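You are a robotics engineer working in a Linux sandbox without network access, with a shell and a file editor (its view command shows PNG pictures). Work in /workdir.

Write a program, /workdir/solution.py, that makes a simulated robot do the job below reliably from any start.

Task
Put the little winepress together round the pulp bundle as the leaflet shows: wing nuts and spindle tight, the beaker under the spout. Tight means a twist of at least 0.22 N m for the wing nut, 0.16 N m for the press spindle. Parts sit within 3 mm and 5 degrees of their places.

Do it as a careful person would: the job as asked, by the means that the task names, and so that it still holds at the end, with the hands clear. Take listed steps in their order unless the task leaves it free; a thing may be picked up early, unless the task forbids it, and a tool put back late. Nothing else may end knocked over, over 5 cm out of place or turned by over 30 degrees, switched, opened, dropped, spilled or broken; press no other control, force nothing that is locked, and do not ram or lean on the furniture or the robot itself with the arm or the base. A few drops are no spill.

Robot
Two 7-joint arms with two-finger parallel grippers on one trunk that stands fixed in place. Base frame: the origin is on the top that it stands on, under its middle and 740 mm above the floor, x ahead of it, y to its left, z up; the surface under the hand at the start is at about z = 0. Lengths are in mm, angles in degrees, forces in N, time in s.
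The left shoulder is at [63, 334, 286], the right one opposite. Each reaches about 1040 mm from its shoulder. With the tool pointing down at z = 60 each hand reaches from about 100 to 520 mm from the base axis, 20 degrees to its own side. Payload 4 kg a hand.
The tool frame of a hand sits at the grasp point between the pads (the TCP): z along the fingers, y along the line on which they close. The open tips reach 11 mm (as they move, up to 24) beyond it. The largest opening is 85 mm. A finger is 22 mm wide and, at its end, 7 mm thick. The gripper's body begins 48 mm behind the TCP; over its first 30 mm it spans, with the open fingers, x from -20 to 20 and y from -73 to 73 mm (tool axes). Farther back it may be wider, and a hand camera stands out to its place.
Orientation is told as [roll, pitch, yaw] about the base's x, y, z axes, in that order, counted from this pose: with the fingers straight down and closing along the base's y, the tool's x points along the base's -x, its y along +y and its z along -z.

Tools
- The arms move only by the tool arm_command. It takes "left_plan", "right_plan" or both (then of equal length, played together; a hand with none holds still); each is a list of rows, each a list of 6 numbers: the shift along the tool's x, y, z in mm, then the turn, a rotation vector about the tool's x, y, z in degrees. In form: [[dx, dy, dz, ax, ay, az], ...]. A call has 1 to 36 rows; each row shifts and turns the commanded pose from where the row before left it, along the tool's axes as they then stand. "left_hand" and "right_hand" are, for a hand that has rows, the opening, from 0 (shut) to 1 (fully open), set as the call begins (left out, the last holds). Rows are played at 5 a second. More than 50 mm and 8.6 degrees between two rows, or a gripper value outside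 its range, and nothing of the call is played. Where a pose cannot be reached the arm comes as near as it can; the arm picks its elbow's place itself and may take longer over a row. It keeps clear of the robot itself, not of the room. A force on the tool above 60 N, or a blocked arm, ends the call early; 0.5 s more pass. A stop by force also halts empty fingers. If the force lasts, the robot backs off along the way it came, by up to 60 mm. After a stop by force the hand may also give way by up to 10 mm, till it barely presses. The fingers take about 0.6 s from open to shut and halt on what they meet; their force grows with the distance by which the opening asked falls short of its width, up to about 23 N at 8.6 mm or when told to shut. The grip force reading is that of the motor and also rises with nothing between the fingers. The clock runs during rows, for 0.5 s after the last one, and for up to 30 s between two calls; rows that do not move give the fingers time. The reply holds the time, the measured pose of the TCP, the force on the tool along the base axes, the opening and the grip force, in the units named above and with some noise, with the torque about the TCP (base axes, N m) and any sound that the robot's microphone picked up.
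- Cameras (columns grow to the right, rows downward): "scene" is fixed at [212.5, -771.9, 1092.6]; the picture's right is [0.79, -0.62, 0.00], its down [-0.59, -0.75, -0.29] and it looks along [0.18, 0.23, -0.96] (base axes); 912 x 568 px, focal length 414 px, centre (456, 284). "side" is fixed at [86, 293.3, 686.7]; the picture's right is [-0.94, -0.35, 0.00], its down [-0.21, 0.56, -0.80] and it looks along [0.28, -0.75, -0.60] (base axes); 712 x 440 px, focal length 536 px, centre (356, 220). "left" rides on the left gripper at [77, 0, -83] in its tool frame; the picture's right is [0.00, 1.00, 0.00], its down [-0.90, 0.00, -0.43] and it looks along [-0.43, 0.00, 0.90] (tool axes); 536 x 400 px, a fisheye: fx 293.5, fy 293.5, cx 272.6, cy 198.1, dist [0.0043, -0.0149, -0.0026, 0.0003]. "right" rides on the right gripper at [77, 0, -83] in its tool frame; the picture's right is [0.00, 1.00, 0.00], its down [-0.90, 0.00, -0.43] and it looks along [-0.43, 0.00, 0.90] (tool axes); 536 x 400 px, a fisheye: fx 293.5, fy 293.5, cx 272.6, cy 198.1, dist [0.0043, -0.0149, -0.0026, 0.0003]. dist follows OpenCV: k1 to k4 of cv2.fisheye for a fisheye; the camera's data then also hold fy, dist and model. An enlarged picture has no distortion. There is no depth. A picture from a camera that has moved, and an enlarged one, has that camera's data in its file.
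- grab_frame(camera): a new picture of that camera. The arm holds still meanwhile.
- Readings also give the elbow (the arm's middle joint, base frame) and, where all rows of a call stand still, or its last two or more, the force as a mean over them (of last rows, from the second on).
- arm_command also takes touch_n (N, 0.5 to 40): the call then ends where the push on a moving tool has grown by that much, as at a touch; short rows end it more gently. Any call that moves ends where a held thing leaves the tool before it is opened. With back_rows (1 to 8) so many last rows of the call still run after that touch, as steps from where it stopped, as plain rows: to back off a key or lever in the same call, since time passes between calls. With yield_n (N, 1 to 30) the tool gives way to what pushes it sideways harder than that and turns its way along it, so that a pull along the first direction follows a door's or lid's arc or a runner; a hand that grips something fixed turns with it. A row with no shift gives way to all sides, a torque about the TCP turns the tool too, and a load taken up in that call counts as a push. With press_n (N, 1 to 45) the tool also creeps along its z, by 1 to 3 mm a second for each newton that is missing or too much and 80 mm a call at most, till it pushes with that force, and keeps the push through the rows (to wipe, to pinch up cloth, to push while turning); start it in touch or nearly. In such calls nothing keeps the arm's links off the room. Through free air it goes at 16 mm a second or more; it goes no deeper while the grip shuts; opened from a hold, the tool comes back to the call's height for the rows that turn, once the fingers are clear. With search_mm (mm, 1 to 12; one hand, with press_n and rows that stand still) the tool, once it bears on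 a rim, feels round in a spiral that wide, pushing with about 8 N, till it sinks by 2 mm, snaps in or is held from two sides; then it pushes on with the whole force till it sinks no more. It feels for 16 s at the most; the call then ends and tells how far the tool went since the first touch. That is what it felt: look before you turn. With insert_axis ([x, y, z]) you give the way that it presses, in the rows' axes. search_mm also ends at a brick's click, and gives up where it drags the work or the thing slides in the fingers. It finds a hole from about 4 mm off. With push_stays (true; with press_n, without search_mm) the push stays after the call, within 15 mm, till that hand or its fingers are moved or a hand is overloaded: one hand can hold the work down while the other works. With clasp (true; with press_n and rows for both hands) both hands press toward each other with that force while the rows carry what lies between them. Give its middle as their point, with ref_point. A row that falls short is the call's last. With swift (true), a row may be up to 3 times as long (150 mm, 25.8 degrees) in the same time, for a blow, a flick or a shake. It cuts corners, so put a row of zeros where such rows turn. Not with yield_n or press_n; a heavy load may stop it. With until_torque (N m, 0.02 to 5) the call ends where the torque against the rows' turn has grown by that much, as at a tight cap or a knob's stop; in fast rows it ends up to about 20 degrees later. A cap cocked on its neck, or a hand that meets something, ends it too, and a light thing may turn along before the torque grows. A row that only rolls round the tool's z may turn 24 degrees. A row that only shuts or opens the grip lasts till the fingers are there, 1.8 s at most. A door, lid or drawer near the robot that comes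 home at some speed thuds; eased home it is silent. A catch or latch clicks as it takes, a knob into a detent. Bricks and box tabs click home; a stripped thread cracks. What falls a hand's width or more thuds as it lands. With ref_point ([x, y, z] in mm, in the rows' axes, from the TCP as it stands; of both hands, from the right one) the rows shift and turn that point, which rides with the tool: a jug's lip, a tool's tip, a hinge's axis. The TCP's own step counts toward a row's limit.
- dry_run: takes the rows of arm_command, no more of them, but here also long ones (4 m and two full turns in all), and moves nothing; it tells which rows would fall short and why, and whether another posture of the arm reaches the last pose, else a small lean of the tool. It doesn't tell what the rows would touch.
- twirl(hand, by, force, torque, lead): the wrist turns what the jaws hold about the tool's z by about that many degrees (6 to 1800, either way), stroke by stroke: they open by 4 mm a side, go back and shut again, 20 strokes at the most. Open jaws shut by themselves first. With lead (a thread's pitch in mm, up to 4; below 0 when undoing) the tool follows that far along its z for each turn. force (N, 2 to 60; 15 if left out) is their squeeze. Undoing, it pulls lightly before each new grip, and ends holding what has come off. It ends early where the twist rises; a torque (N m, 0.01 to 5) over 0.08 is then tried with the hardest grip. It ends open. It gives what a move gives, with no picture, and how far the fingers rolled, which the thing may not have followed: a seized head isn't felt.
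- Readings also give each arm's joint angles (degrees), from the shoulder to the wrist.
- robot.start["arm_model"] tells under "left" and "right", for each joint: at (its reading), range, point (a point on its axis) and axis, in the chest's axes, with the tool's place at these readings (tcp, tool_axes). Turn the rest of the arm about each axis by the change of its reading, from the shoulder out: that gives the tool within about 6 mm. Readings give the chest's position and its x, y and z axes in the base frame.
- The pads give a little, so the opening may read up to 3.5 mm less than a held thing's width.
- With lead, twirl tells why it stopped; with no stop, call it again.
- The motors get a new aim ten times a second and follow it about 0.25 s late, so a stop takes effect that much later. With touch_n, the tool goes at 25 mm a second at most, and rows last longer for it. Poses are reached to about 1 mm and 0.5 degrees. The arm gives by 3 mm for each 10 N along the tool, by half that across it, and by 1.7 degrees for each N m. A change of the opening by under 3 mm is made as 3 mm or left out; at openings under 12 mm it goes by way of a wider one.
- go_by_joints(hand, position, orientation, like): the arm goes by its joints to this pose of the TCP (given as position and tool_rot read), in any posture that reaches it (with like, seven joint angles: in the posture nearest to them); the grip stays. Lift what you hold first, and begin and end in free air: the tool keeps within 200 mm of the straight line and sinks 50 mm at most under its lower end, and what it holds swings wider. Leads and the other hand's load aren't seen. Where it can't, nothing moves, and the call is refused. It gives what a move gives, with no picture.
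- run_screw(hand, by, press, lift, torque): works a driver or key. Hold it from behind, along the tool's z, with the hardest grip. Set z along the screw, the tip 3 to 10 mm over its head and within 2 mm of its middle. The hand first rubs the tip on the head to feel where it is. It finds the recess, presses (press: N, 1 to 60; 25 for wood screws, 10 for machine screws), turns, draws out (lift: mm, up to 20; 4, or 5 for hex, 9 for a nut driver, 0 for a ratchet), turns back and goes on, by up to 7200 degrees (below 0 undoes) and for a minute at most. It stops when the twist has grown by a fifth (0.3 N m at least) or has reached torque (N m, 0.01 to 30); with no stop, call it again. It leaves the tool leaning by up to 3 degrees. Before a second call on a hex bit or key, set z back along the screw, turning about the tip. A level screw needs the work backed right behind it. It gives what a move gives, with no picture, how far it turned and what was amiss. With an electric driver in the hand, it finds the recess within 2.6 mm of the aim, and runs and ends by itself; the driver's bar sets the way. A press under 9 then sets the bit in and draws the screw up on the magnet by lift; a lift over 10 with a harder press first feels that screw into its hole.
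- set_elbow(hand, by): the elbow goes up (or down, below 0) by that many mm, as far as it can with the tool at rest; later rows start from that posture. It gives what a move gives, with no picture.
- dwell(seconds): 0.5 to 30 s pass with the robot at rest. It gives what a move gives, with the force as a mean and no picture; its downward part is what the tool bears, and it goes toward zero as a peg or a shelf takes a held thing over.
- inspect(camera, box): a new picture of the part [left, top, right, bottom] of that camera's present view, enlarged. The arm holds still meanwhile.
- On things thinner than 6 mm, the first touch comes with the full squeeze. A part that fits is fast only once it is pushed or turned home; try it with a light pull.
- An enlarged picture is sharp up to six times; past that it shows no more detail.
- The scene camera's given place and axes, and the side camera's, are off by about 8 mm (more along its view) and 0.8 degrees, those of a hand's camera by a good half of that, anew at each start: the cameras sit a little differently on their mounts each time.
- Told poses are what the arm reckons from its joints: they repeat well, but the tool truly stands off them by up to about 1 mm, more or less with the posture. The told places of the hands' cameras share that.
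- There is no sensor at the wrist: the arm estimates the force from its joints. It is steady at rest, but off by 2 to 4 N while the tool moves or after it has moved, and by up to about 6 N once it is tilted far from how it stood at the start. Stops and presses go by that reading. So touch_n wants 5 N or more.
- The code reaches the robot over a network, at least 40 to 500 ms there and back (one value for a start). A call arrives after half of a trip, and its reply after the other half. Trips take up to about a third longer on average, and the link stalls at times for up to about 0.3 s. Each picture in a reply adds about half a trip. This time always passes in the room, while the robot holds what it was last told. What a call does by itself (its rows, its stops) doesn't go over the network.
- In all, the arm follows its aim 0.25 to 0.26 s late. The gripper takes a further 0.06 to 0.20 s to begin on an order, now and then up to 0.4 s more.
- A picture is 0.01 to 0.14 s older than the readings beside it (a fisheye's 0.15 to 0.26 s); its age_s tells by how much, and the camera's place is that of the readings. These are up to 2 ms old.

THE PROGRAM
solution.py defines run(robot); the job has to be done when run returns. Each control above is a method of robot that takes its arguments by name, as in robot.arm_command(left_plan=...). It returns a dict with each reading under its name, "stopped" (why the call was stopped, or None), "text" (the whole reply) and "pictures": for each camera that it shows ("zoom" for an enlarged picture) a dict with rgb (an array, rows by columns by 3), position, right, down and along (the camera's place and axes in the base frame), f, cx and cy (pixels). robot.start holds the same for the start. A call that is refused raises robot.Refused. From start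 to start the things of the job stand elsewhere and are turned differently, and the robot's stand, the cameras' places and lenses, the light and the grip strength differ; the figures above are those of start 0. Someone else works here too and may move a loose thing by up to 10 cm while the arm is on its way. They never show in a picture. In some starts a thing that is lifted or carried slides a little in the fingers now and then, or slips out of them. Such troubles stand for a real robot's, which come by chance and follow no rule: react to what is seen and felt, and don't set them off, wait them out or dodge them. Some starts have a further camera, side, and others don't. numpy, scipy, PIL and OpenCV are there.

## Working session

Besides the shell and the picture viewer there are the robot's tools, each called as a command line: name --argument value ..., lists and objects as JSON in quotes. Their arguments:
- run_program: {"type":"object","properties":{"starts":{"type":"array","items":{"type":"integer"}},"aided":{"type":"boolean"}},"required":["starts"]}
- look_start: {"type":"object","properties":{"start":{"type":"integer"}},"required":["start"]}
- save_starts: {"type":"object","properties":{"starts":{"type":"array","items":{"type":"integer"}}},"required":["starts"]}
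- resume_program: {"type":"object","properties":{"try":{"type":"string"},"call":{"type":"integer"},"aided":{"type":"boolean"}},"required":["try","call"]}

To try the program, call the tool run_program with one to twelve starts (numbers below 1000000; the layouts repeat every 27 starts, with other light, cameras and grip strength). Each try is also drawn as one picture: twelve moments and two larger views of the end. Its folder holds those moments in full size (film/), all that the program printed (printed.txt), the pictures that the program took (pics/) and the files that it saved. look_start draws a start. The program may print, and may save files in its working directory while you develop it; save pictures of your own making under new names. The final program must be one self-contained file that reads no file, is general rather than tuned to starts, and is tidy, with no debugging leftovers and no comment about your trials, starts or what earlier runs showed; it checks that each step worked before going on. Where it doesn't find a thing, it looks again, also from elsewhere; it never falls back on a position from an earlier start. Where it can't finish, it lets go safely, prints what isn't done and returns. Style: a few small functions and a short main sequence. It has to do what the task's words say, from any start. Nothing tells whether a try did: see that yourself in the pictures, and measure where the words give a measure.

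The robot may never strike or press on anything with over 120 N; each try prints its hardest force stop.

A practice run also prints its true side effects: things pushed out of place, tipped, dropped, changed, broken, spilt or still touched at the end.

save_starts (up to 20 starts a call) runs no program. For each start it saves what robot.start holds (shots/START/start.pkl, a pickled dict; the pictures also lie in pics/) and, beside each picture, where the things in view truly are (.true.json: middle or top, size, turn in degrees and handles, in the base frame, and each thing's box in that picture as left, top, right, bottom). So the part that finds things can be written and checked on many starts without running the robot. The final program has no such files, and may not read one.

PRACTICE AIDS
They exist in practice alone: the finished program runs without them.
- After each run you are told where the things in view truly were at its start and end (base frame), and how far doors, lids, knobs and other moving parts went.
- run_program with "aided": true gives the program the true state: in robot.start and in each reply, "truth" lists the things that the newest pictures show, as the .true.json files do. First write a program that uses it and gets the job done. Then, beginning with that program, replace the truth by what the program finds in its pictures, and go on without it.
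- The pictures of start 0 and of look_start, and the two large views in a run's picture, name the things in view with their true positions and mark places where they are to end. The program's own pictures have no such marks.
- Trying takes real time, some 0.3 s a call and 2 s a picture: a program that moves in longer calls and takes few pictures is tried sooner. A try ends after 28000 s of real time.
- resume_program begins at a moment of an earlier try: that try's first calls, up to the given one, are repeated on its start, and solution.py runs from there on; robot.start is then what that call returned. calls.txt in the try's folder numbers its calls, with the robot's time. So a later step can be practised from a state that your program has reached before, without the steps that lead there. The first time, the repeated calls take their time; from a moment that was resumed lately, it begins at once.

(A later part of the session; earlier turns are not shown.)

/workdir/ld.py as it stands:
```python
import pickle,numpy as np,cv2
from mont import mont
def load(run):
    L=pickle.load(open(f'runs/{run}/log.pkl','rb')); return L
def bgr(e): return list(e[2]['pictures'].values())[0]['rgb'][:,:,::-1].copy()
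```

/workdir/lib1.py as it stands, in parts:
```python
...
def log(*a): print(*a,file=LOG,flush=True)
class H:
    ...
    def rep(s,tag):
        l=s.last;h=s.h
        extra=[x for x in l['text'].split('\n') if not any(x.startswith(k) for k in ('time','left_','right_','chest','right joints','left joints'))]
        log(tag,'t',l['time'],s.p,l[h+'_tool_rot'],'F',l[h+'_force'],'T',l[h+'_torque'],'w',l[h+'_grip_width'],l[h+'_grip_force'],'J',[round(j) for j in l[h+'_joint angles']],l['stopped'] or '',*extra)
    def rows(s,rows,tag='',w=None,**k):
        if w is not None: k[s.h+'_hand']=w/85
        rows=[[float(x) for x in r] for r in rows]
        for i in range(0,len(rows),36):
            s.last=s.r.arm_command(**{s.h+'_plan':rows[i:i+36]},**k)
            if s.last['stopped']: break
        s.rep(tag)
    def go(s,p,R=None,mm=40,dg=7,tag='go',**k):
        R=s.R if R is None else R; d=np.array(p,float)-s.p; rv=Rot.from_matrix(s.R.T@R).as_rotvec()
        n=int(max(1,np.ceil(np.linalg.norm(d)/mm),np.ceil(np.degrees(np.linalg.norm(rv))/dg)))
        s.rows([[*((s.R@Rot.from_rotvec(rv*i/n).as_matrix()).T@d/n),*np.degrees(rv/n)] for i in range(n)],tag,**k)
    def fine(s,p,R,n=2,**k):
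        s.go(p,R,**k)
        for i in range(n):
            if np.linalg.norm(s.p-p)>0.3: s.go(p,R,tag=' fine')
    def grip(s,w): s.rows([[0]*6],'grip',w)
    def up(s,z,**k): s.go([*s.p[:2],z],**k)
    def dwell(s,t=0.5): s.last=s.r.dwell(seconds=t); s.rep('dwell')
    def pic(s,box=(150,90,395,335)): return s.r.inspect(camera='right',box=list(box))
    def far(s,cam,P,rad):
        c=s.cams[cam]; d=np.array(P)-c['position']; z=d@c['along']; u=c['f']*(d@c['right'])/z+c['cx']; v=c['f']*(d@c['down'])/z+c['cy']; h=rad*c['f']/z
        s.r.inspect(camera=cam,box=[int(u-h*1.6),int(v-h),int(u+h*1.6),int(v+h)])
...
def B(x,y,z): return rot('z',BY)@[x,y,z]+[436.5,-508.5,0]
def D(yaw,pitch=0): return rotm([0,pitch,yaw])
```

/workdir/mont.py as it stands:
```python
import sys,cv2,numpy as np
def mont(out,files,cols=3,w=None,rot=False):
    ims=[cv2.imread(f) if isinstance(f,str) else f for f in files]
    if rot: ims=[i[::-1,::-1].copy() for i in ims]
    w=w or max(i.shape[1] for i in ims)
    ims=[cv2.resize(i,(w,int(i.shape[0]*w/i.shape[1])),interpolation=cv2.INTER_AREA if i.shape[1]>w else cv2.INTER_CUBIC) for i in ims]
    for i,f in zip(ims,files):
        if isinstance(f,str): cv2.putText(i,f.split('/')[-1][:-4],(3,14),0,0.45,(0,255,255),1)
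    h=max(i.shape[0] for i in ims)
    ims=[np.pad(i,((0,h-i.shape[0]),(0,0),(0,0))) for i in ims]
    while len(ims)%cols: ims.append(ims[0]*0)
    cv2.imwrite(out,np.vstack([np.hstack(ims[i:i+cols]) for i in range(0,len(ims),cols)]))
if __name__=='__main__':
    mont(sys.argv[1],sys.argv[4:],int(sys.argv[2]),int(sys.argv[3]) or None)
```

View /workdir/start0/pics/000_scene.png

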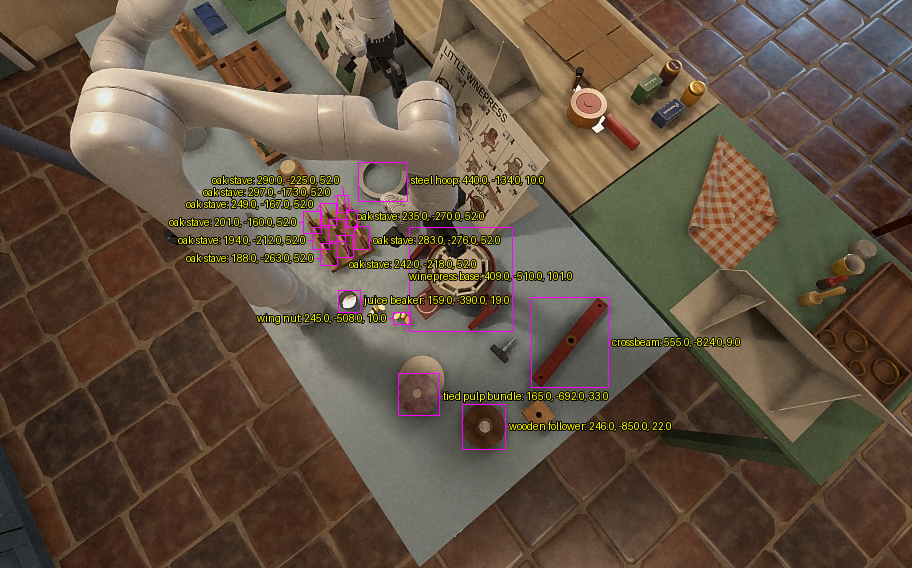

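View /workdir/runs/007_start0/film.png

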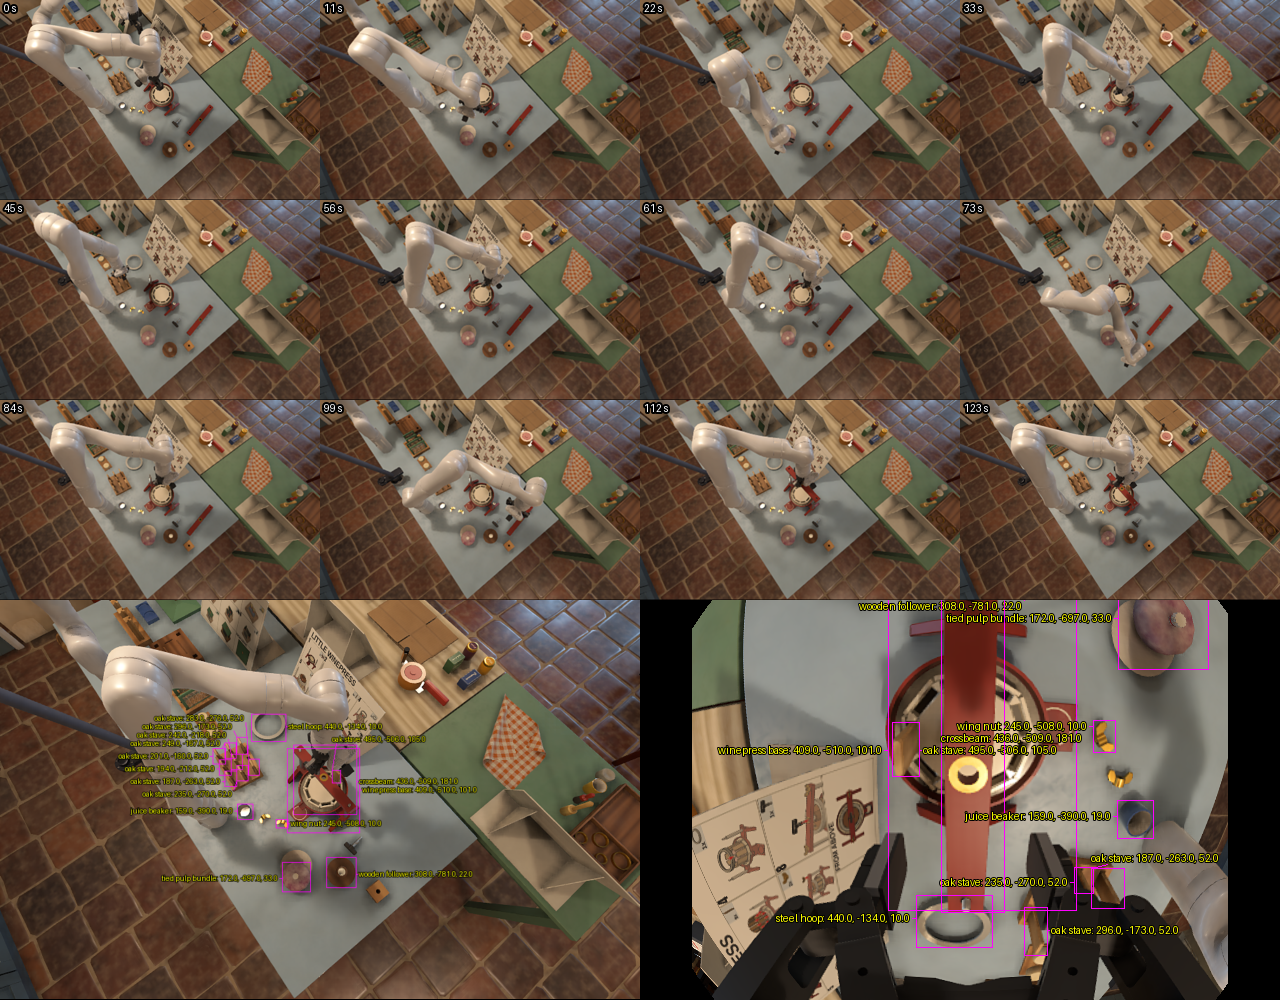

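```bash
cd /workdir && cut -c1-220 runs/007_start0/log.txt | head -70; cat runs/007_start0/calls.txt | tail -12; ls runs/007_start0/pics runs/006_start3/pics
```

```text
go t 2.6 [399.3 200.6 429.5] [-0.1, 0.0, 19.8] F [1.0, -2.0, 0.7] T [0.53, 0.04, 0.23] w 85.1 0.0 J [9, 8, -14, 76, 2, 96, 138] 
go t 4.3 [ 299.3 -600.   300.1] [0.1, -0.1, 30.2] F [0.3, 0.5, -1.6] T [0.04, -0.03, 0.11] w 85.1 0.1 J [-17, 9, 37, 100, -6, 73, -94] 
dwell t 5.5 [ 299.7 -599.8  300. ] [0.0, 0.0, 30.1] F [1.6, -0.3, -1.5] T [0.16, 0.16, 0.14] w 85.1 0.1 J [-17, 9, 37, 100, -6, 73, -95] 
dwell t 6.6 [ 299.7 -599.8  300. ] [0.0, 0.1, 30.1] F [1.5, -0.3, -1.5] T [0.15, 0.14, 0.11] w 85.1 0.1 J [-17, 9, 37, 100, -6, 73, -95] 
dwell t 7.8 [ 299.7 -599.8  300. ] [0.0, 0.0, 30.1] F [1.4, -0.3, -1.7] T [0.15, 0.13, 0.13] w 85.1 0.1 J [-17, 9, 37, 100, -6, 73, -95] 
go t 8.8 [ 300.6 -600.7  299.9] [0.0, 0.1, 30.1] F [1.4, -0.5, -1.2] T [0.15, 0.14, 0.09] w 85.1 0.1 J [-17, 9, 37, 100, -6, 73, -94] 
 fine t 9.7 [ 299.6 -599.8  299.7] [0.0, 0.0, 30.1] F [1.0, -0.7, -0.4] T [0.19, 0.07, 0.04] w 85.1 0.1 J [-17, 9, 37, 100, -6, 73, -95] 
 fine t 10.6 [ 300.  -600.1  300.9] [-0.1, 0.0, 29.6] F [0.5, 0.9, -1.1] T [-0.09, -0.02, 0.01] w 85.1 0.2 J [-17, 9, 37, 100, -6, 73, -95] 
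 fine t 11.4 [ 299.8 -599.7  299.8] [0.0, 0.0, 30.1] F [-0.7, 1.2, 0.1] T [-0.13, -0.22, -0.06] w 85.1 0.0 J [-17, 9, 37, 100, -6, 73, -95] 
dwell t 12.6 [ 299.9 -599.8  299.9] [0.0, 0.0, 30.1] F [-0.5, 0.7, 0.1] T [-0.06, -0.2, -0.08] w 85.1 0.1 J [-17, 9, 37, 100, -6, 73, -94] 
go t 15.5 [ 166.  -690.9  119.6] [-0.1, 0.0, 30.1] F [0.7, -0.5, 1.0] T [0.13, 0.01, 0.01] w 45.2 0.0 J [-47, 27, 36, 116, -23, 43, -53] 
go t 16.6 [ 165.3 -689.8   71.3] [0.2, 0.0, 30.0] F [-1.2, 0.2, 1.6] T [-0.06, -0.27, 0.14] w 45.2 0.0 J [-51, 33, 32, 119, -29, 36, -48] 
 fine t 17.7 [ 165.4 -691.5   71.1] [0.2, 0.0, 30.1] F [0.9, -0.2, 0.3] T [0.09, 0.11, 0.1] w 45.2 0.0 J [-51, 33, 32, 119, -29, 36, -48] 
 fine t 18.6 [ 165.3 -691.4   71. ] [-0.2, -0.1, 30.1] F [1.7, 0.6, 0.7] T [-0.03, 0.25, 0.12] w 45.2 0.1 J [-52, 33, 31, 119, -29, 35, -47] 
grip t 20.4 [ 165.1 -691.5   71.3] [-0.3, -0.1, 30.1] F [-0.6, 0.4, 1.3] T [0.09, 0.01, 0.09] w 20.5 22.7 J [-52, 33, 31, 119, -29, 35, -47] 
go t 21.6 [ 165.7 -691.4  149.7] [-0.4, -0.1, 30.1] F [-2.3, -1.0, -0.8] T [0.13, -0.28, -0.02] w 0.0 18.3 J [-45, 24, 39, 114, -20, 48, -55] stopped in row 2 (right hand): the held thing left the tool; the commanded pos
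go t 24.2 [ 165.3 -690.9  289.2] [-0.2, -0.1, 30.1] F [0.3, 0.7, 1.7] T [-0.12, 0.17, -0.09] w 0.0 18.4 J [-38, 12, 44, 99, -9, 72, -66] 
go t 27.0 [ 436.4 -508.4  290.2] [0.1, 0.0, 90.0] F [-0.3, -1.6, -0.3] T [0.07, -0.13, 0.0] w 0.0 18.3 J [-10, 16, 20, 91, -6, 74, -59] 
go t 28.5 [ 436.5 -509.   160.2] [0.0, 0.2, 90.0] F [0.0, -1.7, 0.8] T [0.16, -0.08, -0.1] w 0.0 18.4 J [-12, 25, 19, 106, -10, 51, -55] 
 fine t 29.4 [ 436.8 -508.9  159.7] [-0.1, 0.2, 90.0] F [-1.5, -0.8, -0.7] T [-0.02, -0.25, -0.1] w 0.0 18.4 J [-12, 25, 19, 106, -10, 51, -55] 
 fine t 30.3 [ 437.1 -508.9  159.8] [0.0, -0.3, 90.0] F [1.9, -1.6, -1.7] T [0.13, 0.21, -0.08] w 0.0 18.2 J [-12, 25, 18, 105, -10, 52, -54] 
touch t 33.1 [ 435.6 -508.7  135.4] [-0.1, -0.3, 90.0] F [0.4, 1.3, 1.3] T [-0.24, 0.05, 0.02] w 0.0 18.5 J [-13, 27, 18, 108, -11, 47, -53] 
dwell t 34.2 [ 435.8 -508.7  135.6] [-0.1, -0.3, 90.0] F [0.1, 1.3, 1.4] T [-0.23, 0.01, 0.01] w 0.0 18.5 J [-13, 27, 18, 108, -11, 47, -53] 
grip t 35.6 [ 435.8 -508.7  135.6] [-0.1, -0.3, 90.0] F [0.2, 1.1, 1.8] T [-0.22, 0.02, 0.01] w 45.2 0.0 J [-13, 27, 18, 108, -11, 47, -53] 
go t 37.1 [ 435.7 -508.4  289.4] [-0.3, -0.2, 90.0] F [-0.4, 0.0, -1.6] T [-0.01, -0.06, 0.01] w 45.2 0.1 J [-10, 16, 21, 92, -6, 73, -58] 
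go t 39.7 [ 289.4 -224.8  291.6] [-0.2, 0.1, 81.9] F [0.9, -0.8, 0.4] T [-0.03, 0.26, 0.04] w 30.0 0.1 J [19, -6, -5, 115, 0, 71, -122] 
go t 41.4 [ 289.2 -224.7  129.9] [0.4, -0.1, 81.9] F [-0.7, 1.2, 0.0] T [-0.17, -0.08, 0.2] w 30.0 0.0 J [19, 11, -6, 135, 1, 34, -124] 
 fine t 42.3 [ 290.8 -224.9  130.4] [0.3, -0.1, 81.9] F [-1.4, -0.8, -1.5] T [0.18, -0.2, 0.19] w 30.0 0.0 J [19, 11, -6, 135, 1, 34, -124] 
 fine t 43.2 [ 290.2 -225.4  129. ] [-0.2, 0.1, 82.4] F [0.9, 0.0, 0.4] T [0.08, 0.12, 0.09] w 30.0 0.0 J [20, 11, -5, 135, 2, 34, -124] 
go t 44.2 [ 289.1 -225.   103.7] [-0.1, 0.1, 81.9] F [0.8, 0.1, 1.3] T [-0.18, 0.12, 0.01] w 30.0 0.1 J [21, 15, -5, 138, 3, 27, -126] 
 fine t 45.1 [ 291.  -224.4  103. ] [0.2, -0.2, 82.0] F [-0.1, -1.1, 0.4] T [0.1, -0.05, -0.08] w 30.0 0.1 J [20, 15, -5, 137, 2, 27, -125] 
 fine t 46.0 [ 289.4 -224.9  102.5] [-0.2, 0.1, 82.0] F [-0.1, -0.3, 0.2] T [0.02, -0.1, -0.04] w 30.0 0.1 J [21, 15, -5, 138, 3, 27, -126] 
grip t 47.3 [ 289.5 -224.9  102.6] [-0.2, 0.1, 82.0] F [-0.4, 0.0, 0.8] T [0.01, -0.15, -0.04] w 9.2 22.7 J [21, 15, -5, 138, 3, 27, -126] 
go t 48.6 [ 288.7 -225.5  200.4] [-0.2, 0.1, 81.9] F [0.6, 1.6, -0.5] T [-0.26, 0.18, -0.14] w 9.2 22.8 J [19, 1, -5, 128, 0, 51, -123] 
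go t 50.3 [ 288.8 -225.6  319.9] [-0.2, 0.1, 82.0] F [0.1, 1.5, -0.6] T [-0.25, -0.03, -0.05] w 8.9 22.6 J [19, -7, -5, 111, 0, 76, -122] 
go t 52.9 [ 497.  -506.   318.9] [0.3, 0.0, 93.0] F [0.2, 0.0, -0.4] T [-0.13, -0.02, -0.05] w 8.9 23.0 J [-10, 23, 18, 76, -7, 82, -59] 
go t 54.6 [ 496.2 -505.   190.9] [-0.3, -0.2, 93.0] F [0.6, -0.8, -0.6] T [0.01, 0.11, -0.04] w 8.9 22.7 J [-11, 28, 17, 93, -9, 60, -56] 
 fine t 55.5 [ 496.4 -505.6  189.6] [0.1, 0.1, 93.0] F [-0.2, 0.1, 2.8] T [-0.09, -0.06, -0.13] w 8.9 22.7 J [-11, 28, 17, 92, -9, 60, -57] 
 fine t 56.4 [ 495.9 -506.2  191.1] [0.0, 0.1, 92.5] F [1.1, 1.4, 0.2] T [-0.28, 0.06, 0.04] w 8.9 23.0 J [-11, 28, 17, 92, -9, 61, -57] 
touch t 59.8 [ 496.  -505.6  155.7] [0.1, 0.3, 92.5] F [0.0, -1.5, 1.6] T [0.11, 0.04, 0.15] w 8.9 22.4 J [-11, 31, 17, 95, -10, 55, -56] stopped in row 12 (right hand): the force on the tool changed by as much as was as
dwell t 61.0 [ 495.2 -505.6  155.9] [0.0, 0.4, 92.5] F [0.8, -1.2, 1.3] T [-0.13, 0.02, 0.12] w 8.9 22.8 J [-11, 31, 17, 96, -10, 55, -56] 
grip t 62.3 [ 495.6 -505.1  155.6] [-0.3, 0.0, 92.5] F [-1.7, -0.8, -0.9] T [0.14, -0.32, -0.12] w 22.1 0.1 J [-11, 31, 16, 96, -10, 55, -56] 
go t 63.8 [ 496.  -504.4  290.8] [-0.2, 0.2, 92.5] F [3.1, -0.4, 1.1] T [0.09, 0.48, -0.07] w 22.1 0.1 J [-10, 23, 18, 81, -7, 77, -59] 
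go t 67.5 [ 247.9 -799.5  260.3] [0.4, -0.1, 30.2] F [1.7, 0.1, -1.2] T [-0.26, 0.22, -0.15] w 60.1 0.2 J [-46, 32, 38, 77, -19, 78, -66] 
go t 70.0 [ 245.9 -851.1  100.6] [-0.2, 0.2, 29.8] F [-0.6, 0.5, -0.5] T [-0.07, -0.01, -0.04] w 60.1 0.1 J [-52, 47, 33, 81, -27, 60, -59] 
 fine t 70.9 [ 246.4 -848.8   99.7] [-0.2, 0.2, 29.9] F [-0.6, 1.1, 1.2] T [-0.07, -0.06, 0.02] w 60.1 0.1 J [-52, 47, 33, 82, -27, 59, -59] 
 fine t 71.8 [ 246.4 -850.   100. ] [0.0, -0.3, 30.3] F [0.8, 0.0, 0.1] T [0.04, 0.16, -0.05] w 60.1 0.1 J [-53, 47, 33, 81, -28, 60, -59] 
go t 72.9 [ 246.6 -849.9   47.7] [0.3, 0.0, 29.9] F [-1.0, -0.8, -0.1] T [0.01, -0.14, 0.02] w 60.1 0.1 J [-53, 52, 31, 83, -30, 54, -58] 
 fine t 73.9 [ 247.3 -848.7   48.2] [0.3, 0.0, 29.9] F [-0.6, -1.5, 1.0] T [0.16, -0.09, 0.01] w 60.1 0.1 J [-53, 51, 31, 83, -30, 54, -58] 
 fine t 75.0 [ 245.9 -849.6   48.1] [-0.4, 0.2, 29.9] F [0.2, 0.6, -0.1] T [-0.1, 0.03, 0.0] w 60.1 0.1 J [-53, 51, 31, 84, -30, 53, -57] 
grip t 76.5 [ 245.5 -849.6   47.9] [-0.4, 0.2, 29.9] F [0.0, 0.9, -0.1] T [-0.14, 0.01, 0.02] w 0.0 18.6 J [-53, 51, 31, 84, -30, 53, -57] 
go t 78.4 [ 246.2 -850.   118.9] [-0.4, 0.2, 29.9] F [-0.4, 0.2, -1.0] T [0.06, -0.09, -0.01] w 0.0 19.2 J [-52, 45, 34, 81, -27, 62, -60] 
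go t 80.5 [ 248.9 -779.   300.2] [-0.5, 0.3, 29.9] F [1.9, 0.7, -1.4] T [-0.3, 0.41, -0.05] w 0.0 18.3 J [-43, 27, 40, 77, -17, 81, -68] 
go t 83.7 [ 434.9 -509.   301.9] [-0.3, 0.0, 90.3] F [1.0, -0.4, 0.8] T [0.02, 0.16, -0.06] w 0.0 18.7 J [-10, 15, 20, 90, -6, 75, -58] 
go t 85.7 [ 436.9 -507.4  220. ] [0.0, -0.1, 90.0] F [-1.0, -0.9, 0.6] T [0.12, -0.14, 0.12] w 0.0 18.6 J [-11, 20, 20, 100, -8, 62, -57] 
 fine t 86.7 [ 437.3 -509.2  219.8] [0.1, -0.1, 90.0] F [-0.1, -0.7, 1.4] T [0.04, -0.02, 0.06] w 0.0 18.8 J [-11, 20, 20, 100, -8, 62, -57] 
 fine t 87.5 [ 436.3 -508.3  220.5] [0.1, -0.1, 90.0] F [0.2, -1.5, 0.7] T [0.12, -0.03, 0.01] w 0.0 18.9 J [-11, 20, 20, 100, -8, 62, -57] 
touch t 91.8 [ 436.  -507.6  150.3] [0.1, -0.2, 90.0] F [1.5, -0.5, 0.0] T [-0.13, 0.13, -0.14] w 0.0 18.8 J [-12, 26, 18, 106, -10, 50, -54] 
dwell t 93.0 [ 436.  -507.6  150.5] [0.1, -0.1, 90.0] F [1.5, -0.4, -0.2] T [-0.15, 0.14, -0.12] w 0.0 18.3 J [-12, 26, 18, 106, -10, 50, -54] 
grip t 94.3 [ 436.  -507.6  150.5] [0.1, -0.1, 90.0] F [1.6, -0.5, -0.1] T [-0.13, 0.15, -0.13] w 55.1 0.0 J [-12, 26, 18, 106, -10, 50, -54] 
go t 96.0 [ 435.5 -508.   290.1] [0.0, -0.1, 90.0] F [-0.6, 1.1, 1.5] T [-0.12, -0.01, -0.17] w 55.1 0.1 J [-10, 16, 21, 92, -6, 74, -58] 
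go t 99.4 [ 479.8 -749.6  279.8] [-0.1, 0.2, 10.4] F [-0.5, 0.2, -1.0] T [-0.03, 0.13, 0.07] w 55.1 0.0 J [-30, 44, 38, 51, -25, 91, -111] 
go t 101.4 [ 556.2 -823.3   70.3] [0.1, -0.2, 10.6] F [-1.2, -0.7, 0.5] T [-0.05, -0.06, 0.11] w 55.1 0.1 J [-37, 70, 33, 34, -32, 82, -114] 
go t 102.5 [ 556.9 -823.5   25.8] [-0.1, 0.2, 10.6] F [0.6, -0.1, 1.1] T [0.1, 0.0, 0.22] w 55.1 0.1 J [-36, 72, 33, 36, -32, 77, -114] 
 fine t 103.5 [ 556.5 -822.8   26.2] [-0.1, 0.2, 10.6] F [-0.9, 0.7, -0.4] T [0.01, -0.08, 0.15] w 55.1 0.1 J [-36, 72, 33, 36, -32, 77, -114] 
 fine t 104.5 [ 555.7 -823.7   24.7] [0.2, -0.2, 10.6] F [0.0, 1.1, 1.7] T [-0.13, 0.04, 0.03] w 55.1 0.0 J [-37, 72, 33, 36, -32, 77, -114] 
grip t 105.6 [ 555.7 -823.4   24.8] [0.2, -0.2, 10.6] F [0.2, 1.7, 1.6] T [0.0, 0.17, 0.06] w 34.0 22.8 J [-37, 72, 33, 36, -32, 77, -114] 
go t 106.7 [ 554.9 -823.1   89.1] [0.3, -0.1, 10.6] F [1.7, 0.5, -1.7] T [-0.1, 0.25, 0.0] w 34.0 22.7 J [-38, 69, 33, 32, -31, 84, -115] 
go t 109.2 [ 479.3 -750.1  290.1] [0.2, -0.3, 10.6] F [0.5, 0.2, -3.0] T [-0.16, 0.07, 0.03] w 34.0 22.6 J [-31, 44, 36, 50, -24, 93, -111] 
go t 112.3 [ 436.5 -508.8  289.2] [-0.2, 0.2, 92.9] F [0.3, -0.4, -3.8] T [-0.04, 0.1, 0.06] w 34.0 22.7 J [-12, 16, 19, 92, -5, 73, -56] 
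78 109.2 s arm_command
79 112.3 s arm_command
80 113.5 s arm_command
81 114.4 s arm_command
82 115.3 s arm_command
83 115.5 s inspect
84 118.4 s arm_command
85 119.6 s dwell
86 120.9 s arm_command
87 122.4 s arm_command
88 122.6 s inspect
89 122.9 s inspect
runs/006_start3/pics:
000_left.json
000_left.png
000_right.json
000_right.png
000_scene.json
000_scene.png
000_side.json
000_side.png
011_right.json
011_right.png
015_right.json
015_right.png
019_right.json
019_right.png
022_right.json
022_right.png
026_right.json
026_right.png
030_right.json
030_right.png

runs/007_start0/pics:
000_left.json
000_left.png
000_right.json
000_right.png
000_scene.json
000_scene.png
000_side.json
000_side.png
021_zoom.json
021_zoom.png
028_zoom.json
028_zoom.png
034_zoom.json
034_zoom.png
046_zoom.json
046_zoom.png
054_zoom.json
054_zoom.png
060_zoom.json
060_zoom.png
073_zoom.json
073_zoom.png
085_zoom.json
085_zoom.png
095_zoom.json
095_zoom.png
102_zoom.json
102_zoom.png
108_zoom.json
108_zoom.png
109_zoom.json
109_zoom.png
```

```bash
cd /workdir && python3 -c "
from ld import *
L=load('005_start0')
ims=[]
for i in [1,6,11,16,17,18,19,26,27,28,29,30]:
    im=bgr(L[i]); cv2.putText(im,str(i),(3,20),0,0.7,(0,255,255),2); ims.append(im)
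mont('my/m1.png',ims,4,400)
"; ls runs/003_start0/pics runs/004_start0/pics | head -80
```

```text
runs/003_start0/pics:
000_left.json
000_left.png
000_right.json
000_right.png
000_scene.json
000_scene.png
000_side.json
000_side.png
003_right.json
003_right.png
004_zoom.json
004_zoom.png
006_zoom.json
006_zoom.png
007_zoom.json
007_zoom.png
008_zoom.json
008_zoom.png
009_scene.json
009_scene.png

runs/004_start0/pics:
000_left.json
000_left.png
000_right.json
000_right.png
000_scene.json
000_scene.png
000_side.json
000_side.png
004_right.json
004_right.png
005_zoom.json
005_zoom.png
006_zoom.json
006_zoom.png
007_zoom.json
007_zoom.png
008_zoom.json
008_zoom.png
009_zoom.json
009_zoom.png
010_zoom.json
010_zoom.png
011_zoom.json
011_zoom.png
012_zoom.json
012_zoom.png
013_zoom.json
013_zoom.png
016_right.json
016_right.png
017_zoom.json
017_zoom.png
018_zoom.json
018_zoom.png
019_zoom.json
019_zoom.png
020_zoom.json
020_zoom.png
021_zoom.json
021_zoom.png
022_zoom.json
022_zoom.png
023_zoom.json
023_zoom.png
024_zoom.json
024_zoom.png
025_zoom.json
025_zoom.png
```

View /workdir/my/m1.png

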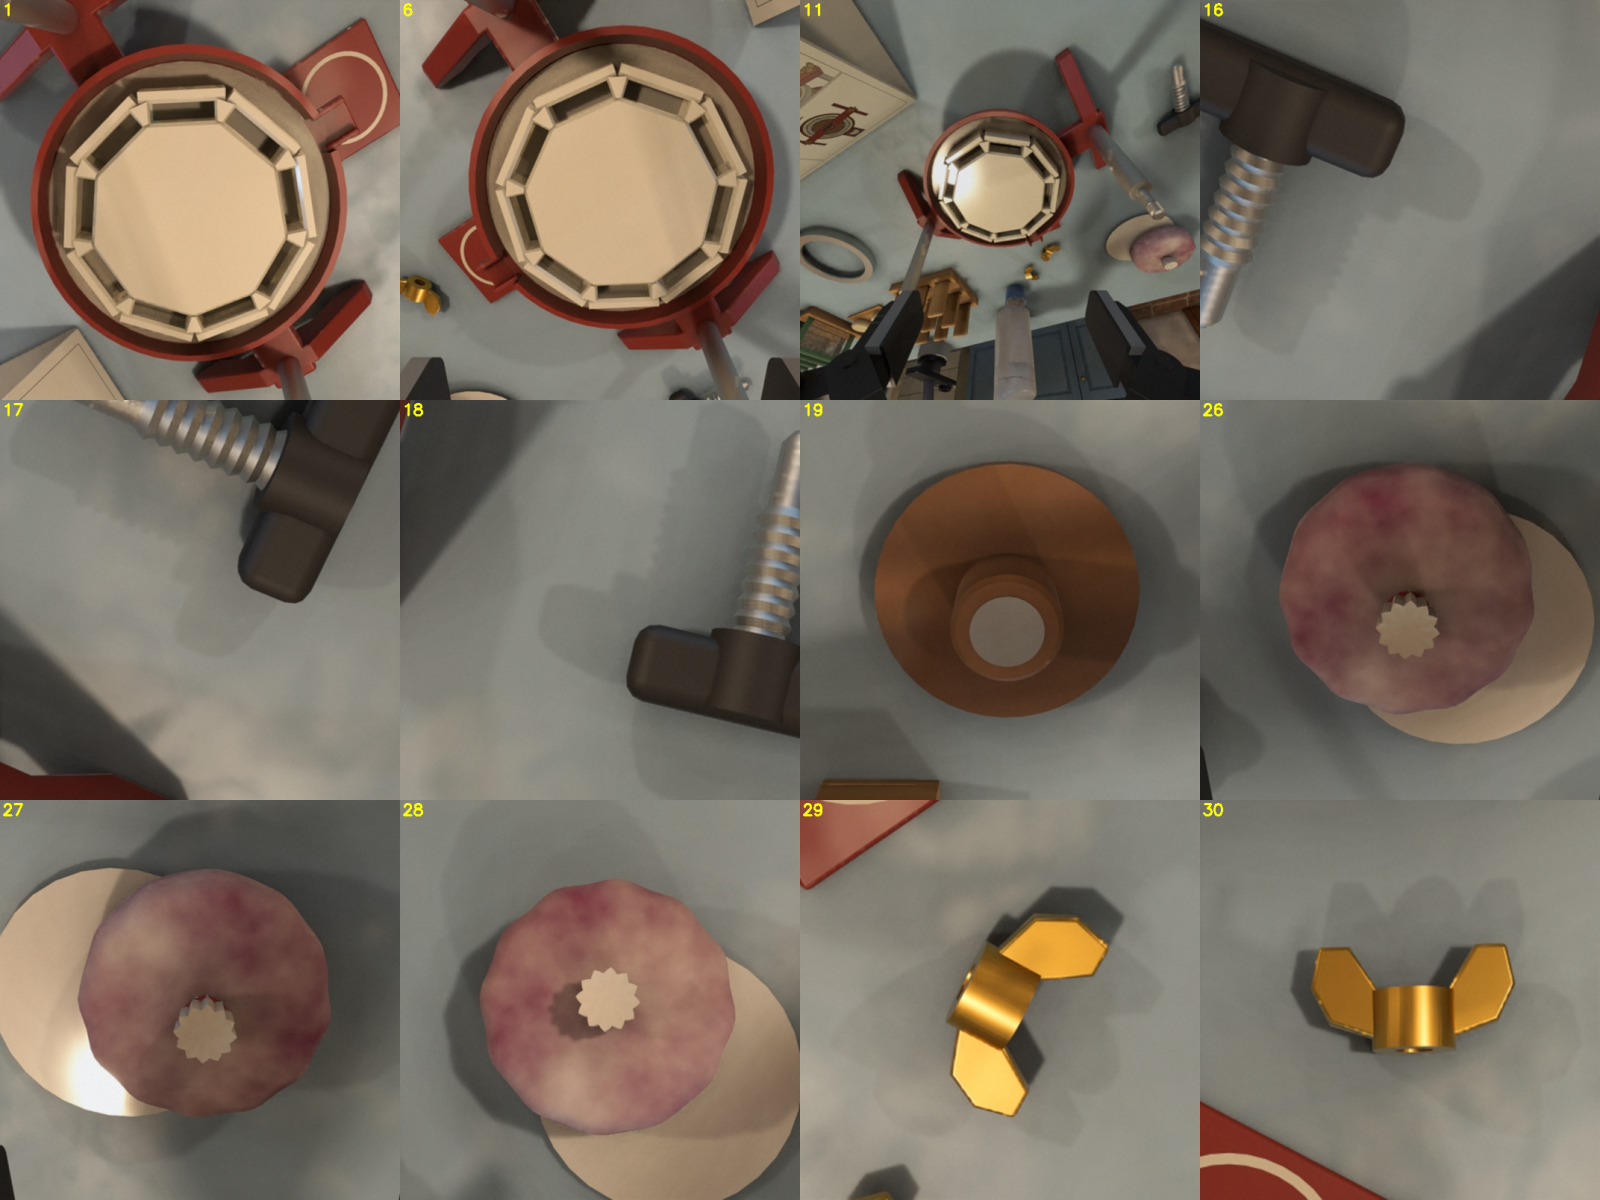

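```bash
cd /workdir && cat >> lib1.py <<'EOF'
Z=np.array([0,0,1.])
def hv(az): return np.array([np.cos(np.radians(az)),np.sin(np.radians(az)),0])
def LEAN(camaz,L):
    # camera toward camaz; body leaning toward camaz by L (negative: away)
    a=hv(camaz); s,c=np.sin(np.radians(L)),np.cos(np.radians(L))
    z=-(s*a+c*Z); x=c*a-s*Z
    return np.column_stack([x,np.cross(z,x),z])
EOF
cat > t1.py <<'EOF'
def run(robot):
    h=H(robot)
    a=hv(-149.2); c=np.array([255.0,-501.6,9.5])+14.5*a
    R=LEAN(-149.2,30); off=np.array([4.5,0,17.0])
    p=c-R@off
    h.go([330,-520,300],D(30.8),w=66); h.go(p-R[:,2]*60+[0,0,60],R); h.fine(p-R[:,2]*30,R); h.pic()
    h.fine(p,R,1); h.grip(0); h.pic(); h.up(120); h.pic(); h.up(300)
    # stud at press -x or +x
    S=B(125,0,202)
    R2=LEAN(-10,-60)
    h.go([400,-560,330],LEAN(-100,0)); h.go([400,-600,330],LEAN(-30,-20)); 
    p2=S+[0,0,14.5]-R2@off
    h.go(p2+[0,0,50],R2); h.fine(p2+[0,0,8],R2); h.pic(); h.far('side',S,50)
    h.go(p2+[0,0,-12],R2,mm=2,touch_n=6,tag='touch'); h.dwell(); log('bottom z',(h.p+h.R@off)[2]-14.5); h.pic(); h.far('side',S,50)
    h.grip(60); h.go(h.p-h.R[:,2]*40); h.pic(); h.far('side',S,50)
EOF
cat lib1.py t1.py > solution.py
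```

```text
(no output)
```

resume_program --try "007_start0" --call 87

```text
start 0: the program ran to its end; ended at 157 s after 29 calls; force stops 0; side effects: none; picture: runs/008_start0/film.png
truly, at the start (base frame, mm): winepress base middle [409.0, -510.0, 101.0], turned -87.0 degrees; oak stave middle [201.0, -160.0, 52.0], turned -98.0 degrees; oak stave middle [194.0, -212.0, 52.0], turned -98.0 degrees; oak stave middle [188.0, -263.0, 52.0], turned -98.0 degrees; oak stave middle [249.0, -167.0, 52.0], turned -98.0 degrees; oak stave middle [242.0, -218.0, 52.0], turned -98.0 degrees; oak stave middle [235.0, -270.0, 52.0], turned -98.0 degrees; oak stave middle [297.0, -173.0, 52.0], turned -98.0 degrees; oak stave middle [290.0, -225.0, 52.0], turned -98.0 degrees; oak stave middle [283.0, -276.0, 52.0], turned -98.0 degrees; tied pulp bundle middle [165.0, -692.0, 33.0], turned 40.0 degrees; steel hoop middle [440.0, -134.0, 10.0], turned -72.0 degrees; wooden follower middle [246.0, -850.0, 22.0], turned -82.0 degrees; crossbeam middle [555.0, -824.0, 9.0], turned -169.0 degrees; juice beaker middle [159.0, -390.0, 19.0], turned -33.0 degrees; wing nut middle [245.0, -508.0, 10.0], turned -59.0 degrees
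truly, at the end (base frame, mm): winepress base middle [409.0, -510.0, 101.0], turned -87.0 degrees; oak stave middle [201.0, -160.0, 52.0], turned -98.0 degrees; oak stave middle [194.0, -212.0, 52.0], turned -98.0 degrees; oak stave middle [187.0, -263.0, 52.0], turned -98.0 degrees; oak stave middle [249.0, -167.0, 52.0], turned -98.0 degrees; oak stave middle [242.0, -218.0, 52.0], turned -98.0 degrees; oak stave middle [235.0, -270.0, 52.0], turned -98.0 degrees; oak stave middle [296.0, -173.0, 52.0], turned -98.0 degrees; oak stave middle [495.0, -506.0, 105.0], turned -87.0 degrees; oak stave middle [283.0, -276.0, 52.0], turned -98.0 degrees; tied pulp bundle middle [172.0, -697.0, 33.0], turned 49.0 degrees; steel hoop middle [440.0, -134.0, 10.0], turned -72.0 degrees; wooden follower middle [308.0, -781.0, 22.0], turned -87.0 degrees; crossbeam middle [436.0, -509.0, 181.0], turned -88.0 degrees; juice beaker middle [159.0, -390.0, 19.0], turned -33.0 degrees; wing nut middle [442.0, -634.0, 209.0], turned 80.0 degrees
```

```bash
cd /workdir && cut -c1-330 runs/008_start0/log.txt; python3 mont.py my/m1.png 4 400 $(ls runs/008_start0/pics/*zoom.png | tail -9)
```

```text
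go t 124.9 [ 330.1 -521.   300. ] [0.1, -0.1, 31.0] F [1.5, 0.4, 0.7] T [-0.03, 0.34, -0.04] w 65.7 0.1 J [-9, 4, 29, 104, -2, 72, -110] 
go t 127.4 [ 212.9 -526.4  138.6] [-0.1, -29.9, 30.9] F [0.5, 0.7, 0.5] T [-0.23, 0.12, -0.18] w 66.0 0.1 J [-69, 18, 21, 135, -42, 53, -26] 
go t 128.9 [ 223.9 -518.7   52.7] [0.0, -29.9, 30.9] F [-1.5, 0.4, 0.3] T [-0.08, 0.02, -0.1] w 65.7 0.0 J [-73, 34, 14, 140, -62, 40, -3] 
 fine t 129.8 [ 226.3 -519.1   52.9] [-0.1, -29.9, 30.9] F [-1.3, -0.8, 0.8] T [0.01, 0.08, -0.06] w 65.7 0.1 J [-73, 34, 14, 140, -62, 39, -4] 
 fine t 130.7 [ 226.4 -518.6   52.2] [0.5, -30.1, 30.6] F [-2.1, -1.1, 0.5] T [-0.01, -0.09, -0.06] w 65.7 0.0 J [-73, 35, 14, 140, -62, 40, -4] 
go t 131.8 [ 238.6 -511.9   26.1] [-0.1, -30.2, 30.9] F [-1.8, -2.9, 1.5] T [0.22, 0.03, 0.06] w 65.7 0.1 J [-76, 40, 7, 141, -72, 34, 5] 
 fine t 132.7 [ 238.7 -511.7   26.5] [-0.4, -29.7, 30.5] F [-1.4, 0.0, 0.3] T [-0.01, 0.03, -0.16] w 65.7 0.1 J [-76, 40, 6, 142, -74, 33, 6] 
grip t 134.5 [ 238.3 -511.7   26.6] [0.1, -29.6, 30.3] F [0.5, -1.0, -0.2] T [0.07, 0.22, -0.02] w 45.9 22.4 J [-75, 40, 7, 142, -73, 33, 4] 
go t 136.1 [ 237.9 -511.6  119.8] [-0.1, -29.6, 30.7] F [0.2, -0.7, 0.5] T [-0.06, 0.19, -0.1] w 45.9 22.6 J [-68, 20, 16, 138, -48, 46, -25] 
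go t 138.1 [ 237.5 -511.9  299.9] [-0.1, -29.6, 30.8] F [-0.4, 0.0, -0.3] T [-0.1, 0.04, -0.23] w 45.9 23.0 J [-61, -3, 18, 119, -28, 77, -61] 
go t 140.6 [ 400.7 -560.5  331. ] [-0.3, -0.1, 79.6] F [-0.5, 0.4, -1.2] T [-0.05, -0.09, -0.03] w 45.9 22.5 J [-37, 14, -4, 86, 1, 80, -67] 
go t 143.4 [ 399.5 -600.4  328.8] [0.1, 19.9, 150.2] F [1.6, 1.3, -1.2] T [-0.19, 0.26, -0.23] w 45.9 22.9 J [-48, 4, -7, 102, -4, 55, 13] 
go t 146.6 [ 426.1 -631.5  271.6] [-0.1, 59.9, 169.9] F [-1.3, 0.3, 0.9] T [0.06, 0.44, -0.26] w 45.9 23.2 J [-73, 15, -5, 133, -99, 47, 143] 
go t 147.7 [ 426.  -629.1  228.9] [-0.1, 59.9, 169.9] F [-1.5, -0.7, 0.5] T [-0.03, 0.32, -0.16] w 45.9 22.5 J [-72, 22, -4, 136, -108, 49, 157] 
 fine t 148.6 [ 426.7 -631.   230. ] [-0.1, 59.9, 169.9] F [-1.5, -0.2, 1.7] T [-0.05, 0.49, -0.24] w 45.9 23.1 J [-72, 22, -4, 136, -108, 49, 156] 
 fine t 149.5 [ 426.2 -630.   228.6] [0.4, 60.3, 170.5] F [0.3, -0.1, 0.0] T [-0.01, 0.51, -0.23] w 45.9 22.6 J [-72, 22, -4, 136, -109, 50, 158] 
touch t 152.3 [ 425.3 -631.1  217.7] [-0.2, 60.0, 169.9] F [-2.1, 0.2, 0.8] T [0.03, 0.14, -0.28] w 45.9 22.7 J [-71, 24, -3, 137, -110, 50, 160] stopped in row 8 (right hand): the force on the tool changed by as much as was asked; the commanded pose now lies on the row's line, as far along as the tool got stopped in row 8 (righ
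dwell t 153.6 [ 425.3 -631.   217.7] [-0.1, 60.0, 169.9] F [-3.8, -1.7, 0.9] T [0.02, 0.16, -0.21] w 45.9 22.4 J [-71, 24, -3, 137, -110, 50, 160] 
bottom z 198.597127263267
grip t 155.3 [ 426.  -629.9  217.5] [-0.1, 59.9, 170.0] F [-3.2, -0.2, 2.6] T [0.14, 0.34, -0.11] w 59.7 0.0 J [-71, 24, -3, 137, -110, 50, 160] 
go t 156.2 [ 391.9 -624.4  237.8] [0.0, 60.0, 169.9] F [-0.1, -1.2, 2.1] T [0.05, 0.57, 0.16] w 59.7 0.1 J [-76, 19, -1, 139, -101, 52, 155] 
```

View /workdir/my/m1.png

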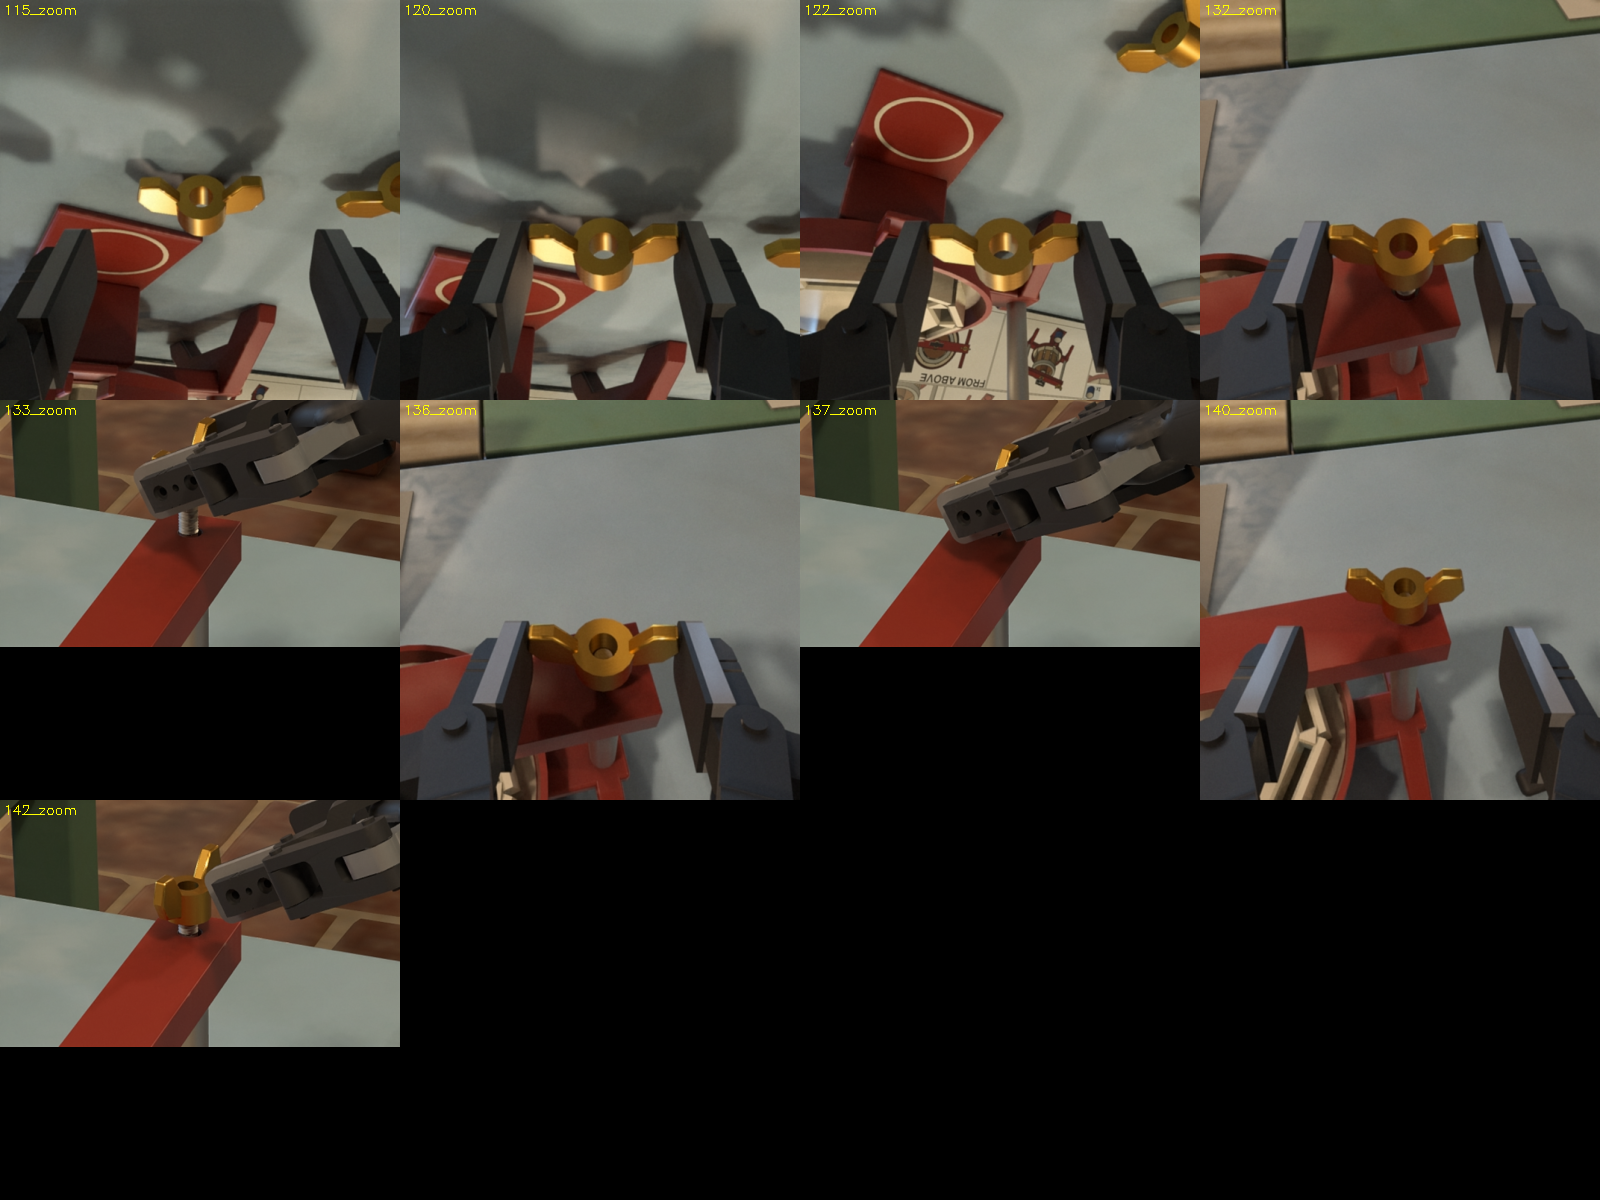

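```bash
cd /workdir && tail -3 runs/008_start0/calls.txt; cat > t1.py <<'EOF'
def run(robot):
    h=H(robot)
    S=B(125,0,202)
    h.go([400,-620,300],LEAN(-10,-30)); h.go([*S[:2],290],D(170),w=62)
    h.fine([*S[:2],250],D(170)); h.pic()
    h.fine([*S[:2],224],D(170)); h.grip(0); h.pic()
    for k in range(3):
        h.rows([[0,0,0.1,0,0,12]]*15,'turn',until_torque=0.15,press_n=4); h.dwell(); h.far('side',S,50)
        h.grip(62); h.rows([[0,0,0,0,0,-22.5]]*8,'back'); h.grip(0)
    h.last=robot.twirl(hand='right',by=1080,force=20,torque=0.3,lead=2); h.rep('twirl'); h.far('side',S,50); h.pic()
EOF
cat lib1.py t1.py > solution.py
```

```text
114 156.2 s arm_command
115 156.5 s inspect
116 156.8 s inspect
```

resume_program --try "008_start0" --call 114

```text
start 0: the program ran to its end; ended at 266 s after 30 calls; force stops 0; side effects: none; picture: runs/009_start0/film.png
truly, at the start (base frame, mm): winepress base middle [409.0, -510.0, 101.0], turned -87.0 degrees; oak stave middle [201.0, -160.0, 52.0], turned -98.0 degrees; oak stave middle [194.0, -212.0, 52.0], turned -98.0 degrees; oak stave middle [188.0, -263.0, 52.0], turned -98.0 degrees; oak stave middle [249.0, -167.0, 52.0], turned -98.0 degrees; oak stave middle [242.0, -218.0, 52.0], turned -98.0 degrees; oak stave middle [235.0, -270.0, 52.0], turned -98.0 degrees; oak stave middle [297.0, -173.0, 52.0], turned -98.0 degrees; oak stave middle [290.0, -225.0, 52.0], turned -98.0 degrees; oak stave middle [283.0, -276.0, 52.0], turned -98.0 degrees; tied pulp bundle middle [165.0, -692.0, 33.0], turned 40.0 degrees; steel hoop middle [440.0, -134.0, 10.0], turned -72.0 degrees; wooden follower middle [246.0, -850.0, 22.0], turned -82.0 degrees; crossbeam middle [555.0,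 -824.0, 9.0], turned -169.0 degrees; juice beaker middle [159.0, -390.0, 19.0], turned -33.0 degrees; wing nut middle [245.0, -508.0, 10.0], turned -59.0 degrees
truly, at the end (base frame, mm): winepress base middle [409.0, -510.0, 101.0], turned -88.0 degrees; oak stave middle [201.0, -160.0, 52.0], turned -98.0 degrees; oak stave middle [194.0, -212.0, 52.0], turned -98.0 degrees; oak stave middle [187.0, -263.0, 52.0], turned -98.0 degrees; oak stave middle [249.0, -167.0, 52.0], turned -98.0 degrees; oak stave middle [242.0, -218.0, 52.0], turned -98.0 degrees; oak stave middle [235.0, -270.0, 52.0], turned -98.0 degrees; oak stave middle [296.0, -173.0, 52.0], turned -98.0 degrees; oak stave middle [495.0, -506.0, 105.0], turned -88.0 degrees; oak stave middle [283.0, -276.0, 52.0], turned -98.0 degrees; tied pulp bundle middle [172.0, -697.0, 33.0], turned 49.0 degrees; steel hoop middle [440.0, -134.0, 10.0], turned -72.0 degrees; wooden follower middle [308.0, -781.0, 22.0], turned -87.0 degrees; crossbeam middle [436.0, -509.0, 181.0], turned -88.0 degrees; juice beaker middle [159.0, -390.0, 19.0], turned -33.0 degrees; wing nut middle [441.0, -634.0, 207.0], turned -140.0 degrees
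```

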